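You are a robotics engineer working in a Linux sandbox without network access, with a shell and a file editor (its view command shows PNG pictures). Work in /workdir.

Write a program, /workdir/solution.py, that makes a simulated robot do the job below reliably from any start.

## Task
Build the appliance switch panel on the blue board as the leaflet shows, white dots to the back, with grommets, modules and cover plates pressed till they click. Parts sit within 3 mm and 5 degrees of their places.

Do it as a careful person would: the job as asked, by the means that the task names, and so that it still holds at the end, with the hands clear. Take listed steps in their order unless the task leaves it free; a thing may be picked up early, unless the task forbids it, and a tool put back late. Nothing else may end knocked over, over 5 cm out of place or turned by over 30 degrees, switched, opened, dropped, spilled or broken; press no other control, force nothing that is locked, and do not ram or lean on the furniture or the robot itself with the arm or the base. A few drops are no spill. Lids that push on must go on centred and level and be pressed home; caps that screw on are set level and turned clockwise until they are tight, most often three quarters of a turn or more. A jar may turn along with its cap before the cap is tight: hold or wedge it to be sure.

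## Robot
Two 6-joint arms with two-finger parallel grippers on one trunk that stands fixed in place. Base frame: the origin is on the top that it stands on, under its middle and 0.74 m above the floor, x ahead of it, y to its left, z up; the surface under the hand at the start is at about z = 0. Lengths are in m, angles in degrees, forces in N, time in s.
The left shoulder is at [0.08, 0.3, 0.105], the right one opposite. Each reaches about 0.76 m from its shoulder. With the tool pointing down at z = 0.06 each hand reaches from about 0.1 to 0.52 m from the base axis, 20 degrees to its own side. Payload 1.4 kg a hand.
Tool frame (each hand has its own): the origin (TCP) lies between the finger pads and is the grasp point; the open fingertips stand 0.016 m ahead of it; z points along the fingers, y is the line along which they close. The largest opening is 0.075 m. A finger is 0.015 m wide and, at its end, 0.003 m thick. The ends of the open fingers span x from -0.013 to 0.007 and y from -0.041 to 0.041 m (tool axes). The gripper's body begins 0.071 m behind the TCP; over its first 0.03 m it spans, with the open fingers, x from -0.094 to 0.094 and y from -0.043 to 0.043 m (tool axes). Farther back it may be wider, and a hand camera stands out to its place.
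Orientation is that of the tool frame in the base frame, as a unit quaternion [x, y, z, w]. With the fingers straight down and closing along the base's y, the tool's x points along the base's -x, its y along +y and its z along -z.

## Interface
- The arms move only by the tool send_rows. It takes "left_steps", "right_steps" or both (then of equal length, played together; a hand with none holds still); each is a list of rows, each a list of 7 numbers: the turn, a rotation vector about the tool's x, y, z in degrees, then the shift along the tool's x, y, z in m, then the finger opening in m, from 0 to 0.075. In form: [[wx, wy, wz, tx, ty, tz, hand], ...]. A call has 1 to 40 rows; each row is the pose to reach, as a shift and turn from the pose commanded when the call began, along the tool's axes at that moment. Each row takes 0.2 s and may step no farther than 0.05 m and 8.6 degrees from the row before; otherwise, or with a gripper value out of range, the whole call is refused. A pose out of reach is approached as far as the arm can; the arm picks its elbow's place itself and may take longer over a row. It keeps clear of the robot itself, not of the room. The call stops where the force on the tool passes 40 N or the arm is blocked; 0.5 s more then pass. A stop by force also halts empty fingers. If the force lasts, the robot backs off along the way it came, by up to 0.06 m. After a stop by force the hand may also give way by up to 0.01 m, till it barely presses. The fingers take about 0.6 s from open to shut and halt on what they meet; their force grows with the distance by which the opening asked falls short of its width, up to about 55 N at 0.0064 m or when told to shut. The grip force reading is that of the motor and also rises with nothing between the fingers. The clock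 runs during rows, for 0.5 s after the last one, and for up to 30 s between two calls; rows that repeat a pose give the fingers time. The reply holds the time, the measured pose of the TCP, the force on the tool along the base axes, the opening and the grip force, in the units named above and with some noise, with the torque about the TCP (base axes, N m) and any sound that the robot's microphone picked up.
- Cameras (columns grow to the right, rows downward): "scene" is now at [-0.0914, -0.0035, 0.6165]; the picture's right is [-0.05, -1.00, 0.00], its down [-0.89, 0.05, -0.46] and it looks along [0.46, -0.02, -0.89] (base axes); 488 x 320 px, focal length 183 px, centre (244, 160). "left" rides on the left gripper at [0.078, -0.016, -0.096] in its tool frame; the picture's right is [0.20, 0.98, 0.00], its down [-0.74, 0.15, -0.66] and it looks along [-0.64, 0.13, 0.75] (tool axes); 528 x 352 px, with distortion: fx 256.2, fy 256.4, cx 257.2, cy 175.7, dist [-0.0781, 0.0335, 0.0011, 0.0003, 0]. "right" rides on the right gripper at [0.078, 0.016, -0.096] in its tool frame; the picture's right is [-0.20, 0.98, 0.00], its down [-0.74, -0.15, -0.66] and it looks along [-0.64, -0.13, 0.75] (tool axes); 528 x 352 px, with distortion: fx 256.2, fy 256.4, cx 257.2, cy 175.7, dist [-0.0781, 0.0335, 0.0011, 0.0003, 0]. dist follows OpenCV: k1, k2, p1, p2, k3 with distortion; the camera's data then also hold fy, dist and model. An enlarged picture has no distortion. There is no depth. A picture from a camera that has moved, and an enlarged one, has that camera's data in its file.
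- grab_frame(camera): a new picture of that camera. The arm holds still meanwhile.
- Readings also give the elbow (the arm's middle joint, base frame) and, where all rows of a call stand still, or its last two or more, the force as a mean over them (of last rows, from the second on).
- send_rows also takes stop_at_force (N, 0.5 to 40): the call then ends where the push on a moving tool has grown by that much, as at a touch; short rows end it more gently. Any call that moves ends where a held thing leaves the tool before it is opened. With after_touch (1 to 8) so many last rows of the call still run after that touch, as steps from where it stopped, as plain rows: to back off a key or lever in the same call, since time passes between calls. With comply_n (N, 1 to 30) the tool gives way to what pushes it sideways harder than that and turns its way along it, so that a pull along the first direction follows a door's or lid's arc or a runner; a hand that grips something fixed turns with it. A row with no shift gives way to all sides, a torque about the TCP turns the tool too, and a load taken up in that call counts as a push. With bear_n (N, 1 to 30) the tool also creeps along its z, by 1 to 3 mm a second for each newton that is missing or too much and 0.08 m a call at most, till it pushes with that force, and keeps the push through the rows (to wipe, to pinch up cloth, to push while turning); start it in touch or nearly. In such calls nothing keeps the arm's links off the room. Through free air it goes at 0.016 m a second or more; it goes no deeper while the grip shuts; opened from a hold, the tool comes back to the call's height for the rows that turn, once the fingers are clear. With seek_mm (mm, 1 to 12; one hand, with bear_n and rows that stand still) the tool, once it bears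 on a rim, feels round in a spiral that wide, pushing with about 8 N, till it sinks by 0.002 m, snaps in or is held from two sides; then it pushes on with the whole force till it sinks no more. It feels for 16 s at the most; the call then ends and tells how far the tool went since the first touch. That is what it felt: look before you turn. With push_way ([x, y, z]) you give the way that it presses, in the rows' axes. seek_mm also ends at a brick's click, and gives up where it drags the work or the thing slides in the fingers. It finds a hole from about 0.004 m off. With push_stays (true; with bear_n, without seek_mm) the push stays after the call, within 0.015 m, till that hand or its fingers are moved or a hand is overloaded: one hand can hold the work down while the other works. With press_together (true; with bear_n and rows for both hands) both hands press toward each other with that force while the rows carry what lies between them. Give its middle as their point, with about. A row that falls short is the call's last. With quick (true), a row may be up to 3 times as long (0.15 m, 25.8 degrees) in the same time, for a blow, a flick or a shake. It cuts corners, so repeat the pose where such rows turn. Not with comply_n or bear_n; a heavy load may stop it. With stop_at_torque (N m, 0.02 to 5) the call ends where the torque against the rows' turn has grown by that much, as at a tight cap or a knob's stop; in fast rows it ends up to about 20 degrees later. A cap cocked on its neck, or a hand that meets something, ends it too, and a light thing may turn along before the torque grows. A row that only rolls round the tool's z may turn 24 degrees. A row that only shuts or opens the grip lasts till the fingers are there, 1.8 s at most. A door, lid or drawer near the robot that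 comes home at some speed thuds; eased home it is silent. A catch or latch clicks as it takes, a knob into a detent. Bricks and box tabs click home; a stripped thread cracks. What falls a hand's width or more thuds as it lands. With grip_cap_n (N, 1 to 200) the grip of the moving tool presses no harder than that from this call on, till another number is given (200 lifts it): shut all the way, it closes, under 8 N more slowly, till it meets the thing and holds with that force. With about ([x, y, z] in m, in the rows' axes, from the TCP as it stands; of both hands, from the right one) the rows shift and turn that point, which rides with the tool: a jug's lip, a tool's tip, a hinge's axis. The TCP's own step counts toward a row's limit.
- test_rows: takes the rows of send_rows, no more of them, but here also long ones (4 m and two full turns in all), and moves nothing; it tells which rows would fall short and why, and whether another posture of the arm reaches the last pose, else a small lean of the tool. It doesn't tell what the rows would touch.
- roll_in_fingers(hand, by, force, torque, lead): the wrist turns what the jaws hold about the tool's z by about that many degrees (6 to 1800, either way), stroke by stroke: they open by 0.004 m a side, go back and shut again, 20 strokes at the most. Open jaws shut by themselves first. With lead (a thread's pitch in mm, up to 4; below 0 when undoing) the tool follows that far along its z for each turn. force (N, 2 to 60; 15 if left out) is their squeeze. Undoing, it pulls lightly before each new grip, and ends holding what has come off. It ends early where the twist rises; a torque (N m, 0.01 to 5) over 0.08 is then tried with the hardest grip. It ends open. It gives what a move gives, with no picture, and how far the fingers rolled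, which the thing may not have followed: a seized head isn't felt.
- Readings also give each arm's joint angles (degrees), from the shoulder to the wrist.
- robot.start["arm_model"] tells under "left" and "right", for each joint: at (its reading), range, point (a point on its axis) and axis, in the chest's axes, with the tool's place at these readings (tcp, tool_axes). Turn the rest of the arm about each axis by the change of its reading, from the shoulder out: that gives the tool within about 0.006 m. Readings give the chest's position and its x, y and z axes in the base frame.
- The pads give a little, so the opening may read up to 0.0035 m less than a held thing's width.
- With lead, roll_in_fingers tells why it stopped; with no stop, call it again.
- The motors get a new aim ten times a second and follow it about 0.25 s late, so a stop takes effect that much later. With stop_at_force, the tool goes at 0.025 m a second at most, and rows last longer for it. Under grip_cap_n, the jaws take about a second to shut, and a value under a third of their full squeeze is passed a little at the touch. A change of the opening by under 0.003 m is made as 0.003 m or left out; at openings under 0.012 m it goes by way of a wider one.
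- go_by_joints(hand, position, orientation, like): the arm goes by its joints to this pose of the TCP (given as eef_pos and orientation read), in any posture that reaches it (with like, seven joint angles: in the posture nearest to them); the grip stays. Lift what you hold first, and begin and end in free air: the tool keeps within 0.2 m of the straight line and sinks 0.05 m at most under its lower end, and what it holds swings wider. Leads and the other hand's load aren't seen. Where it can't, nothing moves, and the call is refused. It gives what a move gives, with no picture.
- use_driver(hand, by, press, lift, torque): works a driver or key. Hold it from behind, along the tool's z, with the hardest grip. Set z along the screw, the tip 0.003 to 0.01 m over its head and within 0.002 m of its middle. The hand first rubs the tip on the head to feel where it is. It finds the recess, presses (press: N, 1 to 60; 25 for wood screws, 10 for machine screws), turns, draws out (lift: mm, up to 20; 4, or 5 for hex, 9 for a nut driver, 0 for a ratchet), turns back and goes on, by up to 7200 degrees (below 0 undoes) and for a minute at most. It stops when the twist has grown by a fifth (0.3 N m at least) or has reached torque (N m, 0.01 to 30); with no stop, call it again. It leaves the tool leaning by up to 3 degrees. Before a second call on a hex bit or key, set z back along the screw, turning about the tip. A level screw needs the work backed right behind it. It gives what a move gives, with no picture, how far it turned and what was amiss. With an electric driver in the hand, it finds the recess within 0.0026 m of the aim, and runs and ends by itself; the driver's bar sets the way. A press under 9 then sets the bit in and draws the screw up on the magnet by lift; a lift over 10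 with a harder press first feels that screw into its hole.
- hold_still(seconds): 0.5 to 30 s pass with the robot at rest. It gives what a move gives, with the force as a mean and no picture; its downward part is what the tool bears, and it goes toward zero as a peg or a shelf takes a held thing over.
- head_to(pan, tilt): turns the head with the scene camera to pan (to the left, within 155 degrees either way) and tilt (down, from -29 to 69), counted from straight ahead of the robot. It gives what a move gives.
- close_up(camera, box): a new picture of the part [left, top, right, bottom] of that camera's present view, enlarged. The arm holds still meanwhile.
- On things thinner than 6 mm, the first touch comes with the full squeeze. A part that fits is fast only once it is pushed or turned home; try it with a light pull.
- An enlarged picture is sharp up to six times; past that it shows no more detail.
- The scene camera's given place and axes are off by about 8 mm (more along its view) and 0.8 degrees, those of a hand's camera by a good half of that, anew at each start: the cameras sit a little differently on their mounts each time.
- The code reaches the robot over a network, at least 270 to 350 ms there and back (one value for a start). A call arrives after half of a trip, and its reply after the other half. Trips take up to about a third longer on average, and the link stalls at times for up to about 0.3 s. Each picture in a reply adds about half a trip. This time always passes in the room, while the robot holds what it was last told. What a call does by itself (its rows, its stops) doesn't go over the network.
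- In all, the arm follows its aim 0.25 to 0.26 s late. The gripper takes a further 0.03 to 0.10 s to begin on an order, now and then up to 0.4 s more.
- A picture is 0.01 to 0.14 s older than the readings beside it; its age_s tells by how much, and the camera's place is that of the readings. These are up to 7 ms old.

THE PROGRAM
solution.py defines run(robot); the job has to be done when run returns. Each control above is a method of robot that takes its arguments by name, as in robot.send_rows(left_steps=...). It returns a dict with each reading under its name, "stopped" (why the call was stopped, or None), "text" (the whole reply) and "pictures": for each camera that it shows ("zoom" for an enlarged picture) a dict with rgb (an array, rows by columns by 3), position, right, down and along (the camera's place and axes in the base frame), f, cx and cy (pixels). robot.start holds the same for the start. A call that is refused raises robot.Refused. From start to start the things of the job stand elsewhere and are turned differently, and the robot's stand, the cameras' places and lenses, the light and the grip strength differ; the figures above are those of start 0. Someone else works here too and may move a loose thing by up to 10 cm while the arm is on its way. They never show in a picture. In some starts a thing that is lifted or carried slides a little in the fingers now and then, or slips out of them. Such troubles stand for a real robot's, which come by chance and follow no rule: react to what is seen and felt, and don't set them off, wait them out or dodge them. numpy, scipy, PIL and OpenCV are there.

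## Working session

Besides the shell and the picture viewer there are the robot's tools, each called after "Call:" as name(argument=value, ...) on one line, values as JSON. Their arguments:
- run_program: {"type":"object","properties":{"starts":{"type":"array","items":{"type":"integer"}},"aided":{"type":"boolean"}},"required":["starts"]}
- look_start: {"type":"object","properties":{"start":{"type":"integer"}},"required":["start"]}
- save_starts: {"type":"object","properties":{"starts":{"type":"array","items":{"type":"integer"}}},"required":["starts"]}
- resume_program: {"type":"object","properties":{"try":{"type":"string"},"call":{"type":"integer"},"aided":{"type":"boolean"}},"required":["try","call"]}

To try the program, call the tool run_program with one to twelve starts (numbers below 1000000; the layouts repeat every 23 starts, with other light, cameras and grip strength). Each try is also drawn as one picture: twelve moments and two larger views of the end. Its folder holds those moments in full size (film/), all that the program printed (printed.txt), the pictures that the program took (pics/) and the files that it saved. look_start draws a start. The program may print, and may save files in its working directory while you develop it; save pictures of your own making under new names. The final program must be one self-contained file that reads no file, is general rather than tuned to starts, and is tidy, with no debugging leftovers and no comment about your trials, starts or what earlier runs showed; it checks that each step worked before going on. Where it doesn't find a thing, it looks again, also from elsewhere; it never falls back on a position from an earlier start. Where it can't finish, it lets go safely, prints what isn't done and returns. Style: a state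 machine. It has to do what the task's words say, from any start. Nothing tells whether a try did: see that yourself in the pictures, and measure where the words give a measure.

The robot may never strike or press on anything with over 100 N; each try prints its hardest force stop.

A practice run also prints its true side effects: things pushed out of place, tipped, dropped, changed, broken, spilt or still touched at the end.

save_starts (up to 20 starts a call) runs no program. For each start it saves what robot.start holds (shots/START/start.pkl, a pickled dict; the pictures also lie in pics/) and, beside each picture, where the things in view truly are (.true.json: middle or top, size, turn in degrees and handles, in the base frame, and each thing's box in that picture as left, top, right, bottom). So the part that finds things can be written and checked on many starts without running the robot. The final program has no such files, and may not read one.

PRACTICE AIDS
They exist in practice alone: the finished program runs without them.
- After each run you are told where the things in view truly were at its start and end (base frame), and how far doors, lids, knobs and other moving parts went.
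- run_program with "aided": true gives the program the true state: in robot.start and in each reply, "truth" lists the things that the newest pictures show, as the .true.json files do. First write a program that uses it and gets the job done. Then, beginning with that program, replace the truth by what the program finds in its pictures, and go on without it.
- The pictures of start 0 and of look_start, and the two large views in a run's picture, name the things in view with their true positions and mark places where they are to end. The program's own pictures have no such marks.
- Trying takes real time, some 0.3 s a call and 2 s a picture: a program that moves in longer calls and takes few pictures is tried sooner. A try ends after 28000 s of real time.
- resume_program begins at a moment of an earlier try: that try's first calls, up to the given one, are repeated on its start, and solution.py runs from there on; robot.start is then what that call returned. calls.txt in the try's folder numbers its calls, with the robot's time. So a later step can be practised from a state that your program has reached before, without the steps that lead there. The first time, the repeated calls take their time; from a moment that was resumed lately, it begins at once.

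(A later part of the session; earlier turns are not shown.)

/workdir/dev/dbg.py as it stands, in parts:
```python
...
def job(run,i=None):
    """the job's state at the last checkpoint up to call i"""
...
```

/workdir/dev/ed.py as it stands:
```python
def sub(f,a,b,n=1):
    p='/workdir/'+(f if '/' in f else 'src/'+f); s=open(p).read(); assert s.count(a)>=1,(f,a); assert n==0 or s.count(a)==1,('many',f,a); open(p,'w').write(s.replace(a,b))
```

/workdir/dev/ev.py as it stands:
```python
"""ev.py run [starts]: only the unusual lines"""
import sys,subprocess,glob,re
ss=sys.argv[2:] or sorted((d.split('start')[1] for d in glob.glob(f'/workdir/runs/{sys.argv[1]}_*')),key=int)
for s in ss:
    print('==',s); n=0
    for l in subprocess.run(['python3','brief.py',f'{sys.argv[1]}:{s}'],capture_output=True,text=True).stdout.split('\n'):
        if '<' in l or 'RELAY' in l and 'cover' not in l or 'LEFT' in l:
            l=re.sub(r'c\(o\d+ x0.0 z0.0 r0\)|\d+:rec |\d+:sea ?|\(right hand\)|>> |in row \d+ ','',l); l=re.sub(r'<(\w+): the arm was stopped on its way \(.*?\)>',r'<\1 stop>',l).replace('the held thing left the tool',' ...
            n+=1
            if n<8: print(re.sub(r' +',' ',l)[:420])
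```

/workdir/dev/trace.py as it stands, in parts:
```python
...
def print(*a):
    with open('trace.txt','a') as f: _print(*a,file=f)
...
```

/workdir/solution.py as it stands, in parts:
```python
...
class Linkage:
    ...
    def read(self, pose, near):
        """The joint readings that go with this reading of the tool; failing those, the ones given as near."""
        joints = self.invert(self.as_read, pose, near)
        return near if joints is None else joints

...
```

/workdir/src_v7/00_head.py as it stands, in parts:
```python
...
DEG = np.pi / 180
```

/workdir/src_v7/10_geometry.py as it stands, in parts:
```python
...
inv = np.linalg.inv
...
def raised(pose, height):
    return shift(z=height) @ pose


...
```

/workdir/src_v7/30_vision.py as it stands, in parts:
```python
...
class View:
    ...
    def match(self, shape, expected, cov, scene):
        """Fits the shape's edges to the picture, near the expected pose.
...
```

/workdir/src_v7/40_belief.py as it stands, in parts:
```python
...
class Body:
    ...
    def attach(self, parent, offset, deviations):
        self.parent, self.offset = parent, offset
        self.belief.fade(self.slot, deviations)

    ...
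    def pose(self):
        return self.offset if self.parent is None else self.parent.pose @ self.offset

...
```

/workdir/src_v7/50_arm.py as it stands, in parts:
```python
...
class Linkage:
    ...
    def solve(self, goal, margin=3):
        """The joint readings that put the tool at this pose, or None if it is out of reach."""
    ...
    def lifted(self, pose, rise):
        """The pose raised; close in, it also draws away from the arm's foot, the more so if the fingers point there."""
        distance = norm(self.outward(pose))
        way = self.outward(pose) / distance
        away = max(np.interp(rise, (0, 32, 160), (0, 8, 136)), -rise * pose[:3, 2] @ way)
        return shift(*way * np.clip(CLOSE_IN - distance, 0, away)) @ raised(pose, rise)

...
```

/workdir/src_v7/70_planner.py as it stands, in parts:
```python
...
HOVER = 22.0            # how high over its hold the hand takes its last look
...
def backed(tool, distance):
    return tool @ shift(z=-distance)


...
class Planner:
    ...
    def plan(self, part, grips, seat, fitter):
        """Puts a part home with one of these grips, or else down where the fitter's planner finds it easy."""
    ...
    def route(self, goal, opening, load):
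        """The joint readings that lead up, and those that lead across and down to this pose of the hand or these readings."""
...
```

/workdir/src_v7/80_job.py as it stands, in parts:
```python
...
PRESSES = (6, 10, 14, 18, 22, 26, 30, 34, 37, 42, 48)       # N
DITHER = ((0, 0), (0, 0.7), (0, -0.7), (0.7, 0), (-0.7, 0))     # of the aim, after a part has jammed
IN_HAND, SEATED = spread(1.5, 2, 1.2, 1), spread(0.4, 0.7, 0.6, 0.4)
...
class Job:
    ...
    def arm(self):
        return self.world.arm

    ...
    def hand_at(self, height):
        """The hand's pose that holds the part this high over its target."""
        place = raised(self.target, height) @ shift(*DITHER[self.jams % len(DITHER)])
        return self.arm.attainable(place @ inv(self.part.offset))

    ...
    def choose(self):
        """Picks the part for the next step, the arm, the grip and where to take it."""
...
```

```bash
cd /workdir/dev; export OMP_NUM_THREADS=1; sed -i "s/sub('\([0-9]*_[a-z]*\)'/sub('\1.py'/" e5.py; python3 e5.py && python3 build.py rec.py opt.py trace.py; cat opt.py; cat > x6.py <<'E'
from dbg import *
J=job('034:62',134)
J.arm.allows=lambda p:True; J.arm.grip=lambda o:None
print(J.choose(),J.part.pose[:3,3]); g=J.plan.grip
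P=J.planner; arm=J.arm
goal=arm.linkage.lifted(backed(J.part.pose@g.hold,HOVER),20)
t=time.time(); up,on=P.route(goal,g.opening,None); print(time.time()-t,np.array(up+on)/DEG)
arm.linkage.joints=arm.linkage.solve(raised(J.part.pose@g.hold,10)); J.part.attach(arm.hand,inv(g.hold),IN_HAND)
t=time.time(); up,on=P.route(J.hand_at(25),0,J.part); print(time.time()-t,np.array(up+on)/DEG)
E
python3 x6.py; grep -h "heard" ../runs/0[23]*/trace.txt | sed 's/.*heard/heard/; s/|.*//' | sort | uniq -c; python3 brief.py 034:80 | grep -c . ; grep -i board ../runs/034_start80/trace.txt | head; python3 ev.py 034 2>&1 | cut -c1-420
```

```text
_STOP=17
State.APPROACH [103.72  36.58   0.05]
0.5177617073059082 [[ 62.36  15.58  97.02  64.76  87.08 -34.66]
 [ 82.9   18.85  95.9   59.43  85.9  -28.92]]
0.564854621887207 [[ 83.1   20.07  97.92  56.16  85.92 -28.71]
 [ 83.07  19.29  95.27  59.61  85.92 -28.75]
 [ 56.58  19.59  89.04  66.62  85.17 -40.46]
 [ 30.1   19.9   82.8   73.64  84.42 -52.17]
 [ 30.11  19.93  86.38  70.02  84.42 -52.16]]
      8 heard: pop
      1 heard: pop, snap
    640 heard: snap
      1 heard: snap 
      3 heard: thud
      1 heard: thud 
19
== 58
288 blue switch at [ 395. -469. 0.] c(o35 x0.2 z-0.4 r0) 312:ali... 319:ins (0.2 0.4 0.9) SNAP F26 <338 stopped : LEFT-TOOL>
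375 grey blank at [ 394. -281. -0.] c(o35 x-0.1 z0.2 r0) 399:ali... 404:ins (0.1 0.1 1.4) SNAP F19 <417 stopped : LEFT-TOOL>
501 white fuse at [ 312. -497. 0.] side 180 lean 10 c(o35 x-0.4 z-0.6 r0) 519:ali... 527:ins (0.5 0.4 1.8) SNAP F16 <542 OOR: row 1 (row 1: the arm can't take that pose from this posture; short by 0.0 m and 3.0 degrees)>
602 black carrier at [ 139. -240. 0.] side -90 lean 10 c(o18 x-0.2 z-0.6 r0) 620:ali... 626:ins (-0.5 -0.2 0.8) F12 <633 OOR: row 1 (row 1: the arm can't take that pose from this posture; short by 0.0 m and 3.0 degrees)> (-0.3 -0.4 -0.1)
== 59
316 green switch at [ 286. -278. -0.] c(o35 x0.1 z0.8 r0) 335:ali... 340:ins (-0.2 -0.1 1.4) SNAP F26 <357 stopped : LEFT-TOOL>
564 white fuse at [ 367. -415. -0.] c(o35 x0.1 z-1.6 r0) <580 stopped : LEFT-TOOL> <CARRY stop> <RECOVER: the white fuse has slipped out> 582:hun <L588 2.20 t79 @405,-362,18> <L595 2.29 t78 @405,-362,18> 
596 white fuse at [ 391. -353. 15.] side 90 lean 75 RELAY FALLEN t78 w27 pick3 put45 ->t30 [ 420. -302.] c(o26 x0.3 z-0.8 r0) 613:set 623:hun <L630 2.24 t1 @422,-298,17> <L637 2.20 t0 @422,-299,17> 
788 brass cover at [391. 70. -0.] lean 11 c(o58 x0.1 z0.3 r0) 811:ali... 818:ins (1.3 0.3 7.3) <INSERT: the brass cover has jammed> 831:ali... 839:ins (0.6 -0.0 1.0) SNAP F22
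== 60
240 red switch at [ 433. -359. 0.] side 180 lean 10 c(o35 x0.6 z0.5 r0) 260:ali... 272:ins (0.4 0.4 1.2) SNAP F20 <284 OOR: row 1 (row 1: the arm can't take that pose from this posture; short by 0.0 m and 3.0 degrees)>
289 green switch at [ 288. -287. -0.] c(o35 x0.8 z0.4 r0) 305:ali... 311:ins (1.4 0.7 0.9) POP <328 stopped : the force on the tool passed its limit at 40 N (the readings are from after the stop)> <PRESS: the green switch does not click> 334:ali. 338:ali... <ALIGN: the green switch does not get over its place> 351:ali.. <ALIGN: the green switch does not get over its place> 362:ali.. <ALIGN: the green switch does not 
485 green switch at [ 390. -361. 0.] c(o35 x-0.4 z-0.1 r0) 502:ali... 508:ins (0.0 -1.1 20.1) <INSERT: the green switch has jammed> 517:giv 520:let 520:set 531:fin
== 61
360 yellow switch at [ 320. -388. 0.] c(o35 x0.8 z0.6 r0) 376:ali... 384:ins (0.2 0.1 1.1) SNAP F23 <399 stopped : LEFT-TOOL>
577 brown carrier at [ 140. -266. -0.] side -90 lean 29 RELAY c(o18 x0.3 z-0.5 r2) 592:set 
701 red carrier at [ 141. -311. -0.] side 180 lean 37 RELAY c(o28 x0.5 z0.6 r1) 716:set 
846 brass cover at [271. 91. 0.] lean 6 c(o58 x-0.0 z0.2 r0) 868:ali... 873:ins (0.8 -0.1 10.9) <INSERT: the brass cover has jammed> 881:ali... 886:ins (1.3 0.2 10.9) <INSERT: the brass cover has jammed> 896:ali... 901:ins (-0.3 -0.1 0.5) SNAP F16 923:fin
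== 62
147 steel yoke at [104. 37. 0.] lean 6 <APPROACH: there is no free way> 
161 steel yoke at [104. 37. 0.] lean 6 <APPROACH: there is no free way> 162:hun <L168 2.15 t1 @103,36,3> <L175 2.12 t0 @103,36,3> 
191 steel yoke at [104. 37. -0.] lean 6 <APPROACH: there is no free way> 
206 steel yoke at [104. 37. -0.] lean 6 <APPROACH: there is no free way> 
234 steel yoke at [103. 37. -0.] lean 10 <APPROACH: there is no free way> 
249 steel yoke at [103. 37. -0.] lean 10 <APPROACH: there is no free way> 250:hun <L256 2.11 t1 @102,36,2> <L264 2.25 t1 @103,36,3> 
279 steel yoke at [104. 37. -0.] lean 10 <APPROACH: there is no free way> 
== 63
245 green switch at [ 280. -242. 0.] c(o35 x-0.5 z-0.5 r1) 263:ali.... 273:ins (-0.4 0.2 1.3) SNAP F25 <290 stopped : LEFT-TOOL>
380 grey blank at [ 356. -237. -0.] c(o35 x-0.1 z-0.7 r0) 398:ali... 404:ins (0.4 0.9 1.3) SNAP F26 <420 stopped : LEFT-TOOL>
422 white fuse at [ 292. -303. 0.] c(o35 x0.1 z-0.5 r0) 436:ali... 444:ins (0.2 0.0 1.6) SNAP F25 <460 stopped : LEFT-TOOL>
602 black carrier at [ 192. -240. -0.] c(o28 x-0.1 z-0.4 r0) 617:ali... 622:ins (0.2 0.6 0.3) F5 <630 stopped : LEFT-TOOL> (0.3 0.5 0.3)
== 64
127 steel yoke at [137. 63. 0.] c(o50 x-0.8 z-0.2 r0) 142:ali... 146:ins (0.0 -0.2 0.1) F5 <154 stopped : LEFT-TOOL> (0.0 -0.1 0.0)
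196 red switch at [ 400. -298. -0.] lean 6 c(o35 x0.2 z0.3 r1) 214:ali... 224:ins (-0.4 0.2 1.4) SNAP F24 <243 stopped : LEFT-TOOL>
245 green switch at [ 302. -243. -0.] c(o35 x-0.3 z-0.1 r0) 262:ali... 267:ins (-0.1 0.3 1.3) SNAP F23 <285 stopped : LEFT-TOOL>
287 blue switch at [ 323. -457. 0.] side 180 c(o35 x0.3 z-0.1 r1) 305:ali... 310:ins (-0.1 0.4 1.6) SNAP F27 <326 stopped : LEFT-TOOL>
328 yellow switch at [ 299. -341. 0.] c(o35 x0.5 z-0.6 r1) 342:ali... 351:ins (-0.5 -0.6 1.5) SNAP F16 <365 stopped : LEFT-TOOL>
489 white fuse at [ 499. -293. -0.] c(o35 x0.4 z-1.7 r0) 503:ali... 508:ins (-0.3 -0.2 1.6) SNAP F18 <521 stopped : LEFT-TOOL>
652 brass cover at [405. 144. 0.] side -90 lean 18 RELAY c(o20 x-0.8 z0.2 r0) <667 stopped : LEFT-TOOL> <CARRY stop> <RECOVER: the brass cover has slipped out> 669:hun <L675 1.99 t1 @403,139,7> <L682 2.43 t0 @403,138,7> 
== 65
219 red switch at [ 421. -432. 0.] side 180 c(o35 x-0.2 z0.5 r0) 239:ali..... 255:ins (-0.2 -0.4 1.4) SNAP F26 <270 stopped : LEFT-TOOL>
272 green switch at [ 312. -352. -0.] c(o35 x-0.7 z-0.9 r0) 290:ali.... 301:ins (-0.1 -0.0 1.2) SNAP F27 <316 stopped : LEFT-TOOL>
318 blue switch at [ 446. -492. 0.] c(o35 x0.9 z-0.8 r0) 339:ali... 347:ins (0.2 0.2 1.0) SNAP F20 <362 stopped : LEFT-TOOL>
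504 white fuse at [ 386. -492. 0.] side 180 <APPROACH: the white fuse is not where it was> 
554 white fuse at [ 480. -520. -0.] lean 10 c(o35 x-0.5 z-0.8 r0) 573:ali... 578:ins (-0.5 -0.1 1.4) SNAP F21 <592 stopped : LEFT-TOOL>
676 red carrier at [ 123. -403. -0.] side 180 lean 19 c(o28 x-0.1 z-0.4 r1) 694:ali... 702:ins (0.7 1.2 12.9) <INSERT: the red carrier has jammed> 710:ali.... 725:ins (1.5 3.0 12.9) <INSERT: the red carrier has jammed> 735:ali... 740:ins (-0.3 2.2 12.9) <INSERT: the red carrier has jammed> 750:set 
857 brass cover at [493. -12. -0.] side 180 lean 10 c(o58 x-0.0 z0.4 r0) 879:ali... 886:ins (1.4 0.8 11.0) <INSERT: the brass cover has jammed> 899:ali... 905:ins (1.2 0.3 11.3) <INSERT: the brass cover has jammed> 914:ali... 922:ins (-0.3 0.2 0.9) SNAP F20 936:fin
== 72
186 steel yoke at [ 94. -16. -0.] side -90 RELAY c(o14 x-0.2 z-0.7 r0) 200:set 
210 steel yoke at [181. 61. 0.] c(o50 x-0.3 z-0.1 r0) 229:ali... 233:ins (0.6 0.0 0.1) F6 <242 stopped : LEFT-TOOL> (0.2 0.0 -0.1)
245 steel yoke at [255. 86. 0.] c(o50 x0.2 z0.1 r0) 261:ali... 269:ins (0.2 -0.0 -0.1) F6 <279 stopped : LEFT-TOOL> (0.1 -0.0 -0.1)
325 green switch at [ 314. -267. -0.] c(o35 x-0.1 z0.4 r0) 344:ali... 352:ins (0.1 0.4 1.4) SNAP F24 <368 stopped : LEFT-TOOL>
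414 yellow switch at [ 312. -388. 0.] c(o35 x0.6 z-0.4 r1) 430:ali... 435:ins (0.2 0.1 1.5) SNAP F22 <453 stopped : LEFT-TOOL>
618 brown carrier at [ 228. -383. 0.] side 180 lean 10 c(o28 x-0.2 z-0.8 r0) 632:ali... 641:ins (-0.2 0.0 0.3) F5 <651 stopped : LEFT-TOOL> (0.5 -0.1 0.0)
== 73
134 steel yoke at [168. -17. 0.] c(o49 x-0.5 z-0.6 r0) <148 stopped : LEFT-TOOL> <CARRY stop> <RECOVER: the steel yoke has slipped out> 150:hun <L157 1.71 t0 1.55 t1 @362,-106,59> <L164 1.87 t1 @361,-105,59> 
165 steel yoke at [ 362. -105. 55.] RELAY FALLEN t1 w50 pick1 put0 ->t0 [ 240. -450.] c(o49 x-0.4 z-1.6 r0) 178:set 187:hun <L194 2.22 t0 @239,-449,4> <L201 2.16 t1 @239,-449,2> 
369 green switch at [ 188. -216. -0.] c(o35 x-0.3 z0.1 r1) 383:ali... 391:ins (0.4 0.1 1.4) SNAP F25 <406 stopped : LEFT-TOOL>
459 yellow switch at [ 318. -395. 0.] c(o35 x0.1 z-0.1 r0) 476:ali... 483:ins (-0.0 -0.2 1.1) SNAP F15 <496 stopped : LEFT-TOOL>
833 brass cover at [486. 71. -0.] lean 36 RELAY c(o58 x-0.6 z-0.1 r0) 855:set <856 stopped : LEFT-TOOL> 
== 76
698 brass cover at [403. 60. -0.] lean 11 c(o59 x1.3 z-0.1 r0) <719 stopped : LEFT-TOOL> <CARRY stop> <RECOVER: the brass cover has slipped out> 721:hun <L727 1.84 t1 @407,31,7> <L734 2.29 t1 @408,29,8> 
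== 80
138 steel yoke at [127. 45. -0.] c(o50 x-0.9 z-0.1 r0) 155:ali..... 168:ins (-0.5 -0.4 0.0) F4 <182 stopped : LEFT-TOOL> (0.3 0.0 -0.4)
485 white fuse at [ 284. -502. -0.] side 180 RELAY c(o35 x-0.5 z0.6 r0) 507:set 
661 black carrier at [ 137. -226. -0.] c(o28 x0.4 z-0.2 r0) 675:ali... 681:ins (-0.2 0.6 -0.5) F4 <690 stopped : LEFT-TOOL> (0.1 0.3 0.1)
776 brass cover at [476. 23. -0.] lean 18 c(o58 x-0.6 z1.0 r0) 793:ali... 798:ins (0.9 0.5 8.5) <INSERT: the brass cover has jammed> 810:ali... 819:ins (1.7 -0.1 11.5) <INSERT: the brass cover has jammed> 829:ali... 835:ins (-0.4 0.3 0.9) SNAP F16 849:fin
```

```bash
cd /workdir/dev; export OMP_NUM_THREADS=1; cat > js.py <<'E'
import re,glob,sys,numpy as np
np.set_printoptions(precision=1,suppress=True,linewidth=200)
R=[]
for d in sorted(glob.glob('/workdir/runs/0*/trace.txt')):
    run=d.split('/')[-2]
    if int(run[:3])<int(sys.argv[1]): continue
    st=None; last=None; n=0
    for l in open(d):
        m=re.match(r'\[(\d+) t\d+\] (\w+) *(.*)',l); ww=re.match(r' +(\d+) \[(.*?)\]',l)
        if m:
            st=m[2]
            if st=='approach': kind=m[3].split()[1]; n=0; desc=m[3].split(']')[1]
        if ww:
            w=np.array([float(x) for x in ww[2].split()])
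            if st=='insert': R.append((run,int(ww[1]),kind,n,last,w,desc)); n+=1
            last=w
for kinds in (('grommet',),('yoke',),('switch','blank','fuse'),('carrier',),('cover',)):
    A=[r for r in R if r[2] in kinds and r[3]==0]; jam=[r for r in A if r[5][5]>4.5]
    print(kinds,len(A),'jams',len(jam),'align mean',np.mean([r[4] for r in A],0),'sd',np.std([r[4] for r in A],0),'after mean',np.mean([r[5] for r in A],0),'sd',np.std([r[5] for r in A],0))
    for r in jam: print('   ',r[0],r[1],r[4],r[5],r[6])
E
python3 js.py 31
```

```text
('grommet',) 57 jams 0 align mean [-0.1 -0.   0.1  0.   0.1  9.6] sd [0.1 0.2 0.1 0.4 0.4 0.9] after mean [ 0.   0.  -0.  -0.   0.   1.1] sd [0.2 0.1 0.2 0.2 0.3 0.3]
('yoke',) 50 jams 0 align mean [ 0.1  0.   0.   0.   0.  14.5] sd [0.2 0.2 0.1 0.4 0.4 1. ] after mean [ 0.   0.   0.  -0.2 -0.1  0.2] sd [0.1 0.2 0.2 0.4 0.4 0.3]
('switch', 'blank', 'fuse') 195 jams 5 align mean [-0.  -0.   0.  -0.1  0.1 24.2] sd [0.1 0.2 0.1 0.4 0.4 0.8] after mean [ 0.2 -0.1 -0.   0.1  0.1  2. ] sd [0.4 0.3 0.2 0.4 0.4 3. ]
    032_start3 520 [ 0.2 -0.2  0.  -0.5  0.7 24.6] [ 0.4 -0.4  0.1 -0.6  0.6 23. ]  side 0 lean 0
    033_start46 783 [-0.  -0.1  0.1  0.1 -0.8 23.3] [ 0.4 -0.6 -0.2  2.6  1.  19.6]  side 180 lean 10
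    033_start51 311 [-0.3 -0.1  0.2 -0.5 -0.  25.4] [ 0.6  0.1  0.  -0.1  2.2 19.6]  side 0 lean 0
    033_start52 415 [ 0.2 -0.1  0.  -0.1  0.2 24.4] [ 0.1 -0.5 -0.3  2.1 -0.2 20.2]  side 180 lean 0
    034_start60 515 [-0.  -0.2 -0.1 -0.3 -0.7 25.3] [ 0.1 -0.1  0.1  0.  -1.1 20.1]  side 0 lean 0
('carrier',) 70 jams 3 align mean [ 0.   0.  -0.  -0.1  0.1 16.3] sd [0.2 0.2 0.2 0.4 0.4 0.8] after mean [ 0.1 -0.1 -0.  -0.   0.   1. ] sd [0.6 0.4 0.2 0.4 0.5 2.3]
    032_start3 1028 [-0.1  0.1 -0.5 -0.   0.  16.5] [ 0.6 -0.2 -0.1  0.7  1.3 11.4]  side 180 lean 10
    032_start3 1082 [ 0.1 -0.1 -0.1  0.3 -0.3 15.5] [-0.1  0.2 -0.2  0.3 -0.4 10.9]  side 0 lean 0
    034_start65 705 [-0.2  0.1  0.2 -0.1  0.1 16.5] [ 0.5 -0.5 -0.   0.7  1.2 12.9]  side 180 lean 19
('cover',) 46 jams 5 align mean [ 0.1 -0.  -0.   0.1 -0.  16.5] sd [0.1 0.2 0.1 0.4 0.3 1. ] after mean [ 0.  -0.  -0.   0.2 -0.   1.8] sd [0.3 0.3 0.1 0.4 0.3 2.8]
    032_start3 1525 [ 0.1  0.2 -0.1 -0.2  0.2 16. ] [-0.3 -0.4 -0.   1.1  0.8  9.9]  side 180 lean 19
    034_start59 826 [ 0.1 -0.1  0.  -0.1  0.2 17.2] [ 0.1 -0.4 -0.1  1.3  0.3  7.3]  side 0 lean 11
    034_start61 876 [ 0.3  0.1 -0.  -0.1  0.  17.5] [-0.  -0.1 -0.   0.8 -0.1 10.9]  side 0 lean 6
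    034_start65 894 [ 0.   0.2 -0.1 -0.8 -0.2 16.3] [ 0.2  0.3 -0.2  1.4  0.8 11. ]  side 180 lean 10
    034_start80 805 [ 0.2 -0.4 -0.2  0.3 -0.3 15.3] [ 0.4 -0.6 -0.1  0.9  0.5  8.5]  side 0 lean 18
```

```bash
cd /workdir/dev; export OMP_NUM_THREADS=1; python3 - <<'E'
from ed import sub
sub('80_job.py',"((0, 0), (0, 0.7), (0, -0.7), (0.7, 0), (-0.7, 0))","((0, 0), (0, -0.6), (0.6, 0), (0, 0.6), (-0.6, 0))")
E
python3 build.py rec.py opt.py trace.py; python3 -c "import ast;ast.parse(open('/workdir/solution.py').read())"; sed -i "s/        if '<' in l or/        l=re.sub(r'<>> \\\\d+ stopped in row \\\\d+ \\\\(right hand\\\\): the held thing left the tool>(?! <)','',l)\n        if '<' in l or/" ev.py; cat ev.py
```

```text
"""ev.py run [starts]: only the unusual lines"""
import sys,subprocess,glob,re
ss=sys.argv[2:] or sorted((d.split('start')[1] for d in glob.glob(f'/workdir/runs/{sys.argv[1]}_*')),key=int)
for s in ss:
    print('==',s); n=0
    for l in subprocess.run(['python3','brief.py',f'{sys.argv[1]}:{s}'],capture_output=True,text=True).stdout.split('\n'):
        l=re.sub(r'<>> \d+ stopped in row \d+ \(right hand\): the held thing left the tool>(?! <)','',l)
        if '<' in l or 'RELAY' in l and 'cover' not in l or 'LEFT' in l:
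            l=re.sub(r'c\(o\d+ x0.0 z0.0 r0\)|\d+:rec |\d+:sea ?|\(right hand\)|>> |in row \d+ ','',l); l=re.sub(r'<(\w+): the arm was stopped on its way \(.*?\)>',r'<\1 stop>',l).replace('the held thing left the tool','LEFT-TOOL')
            n+=1
            if n<8: print(re.sub(r' +',' ',l)[:420])
```

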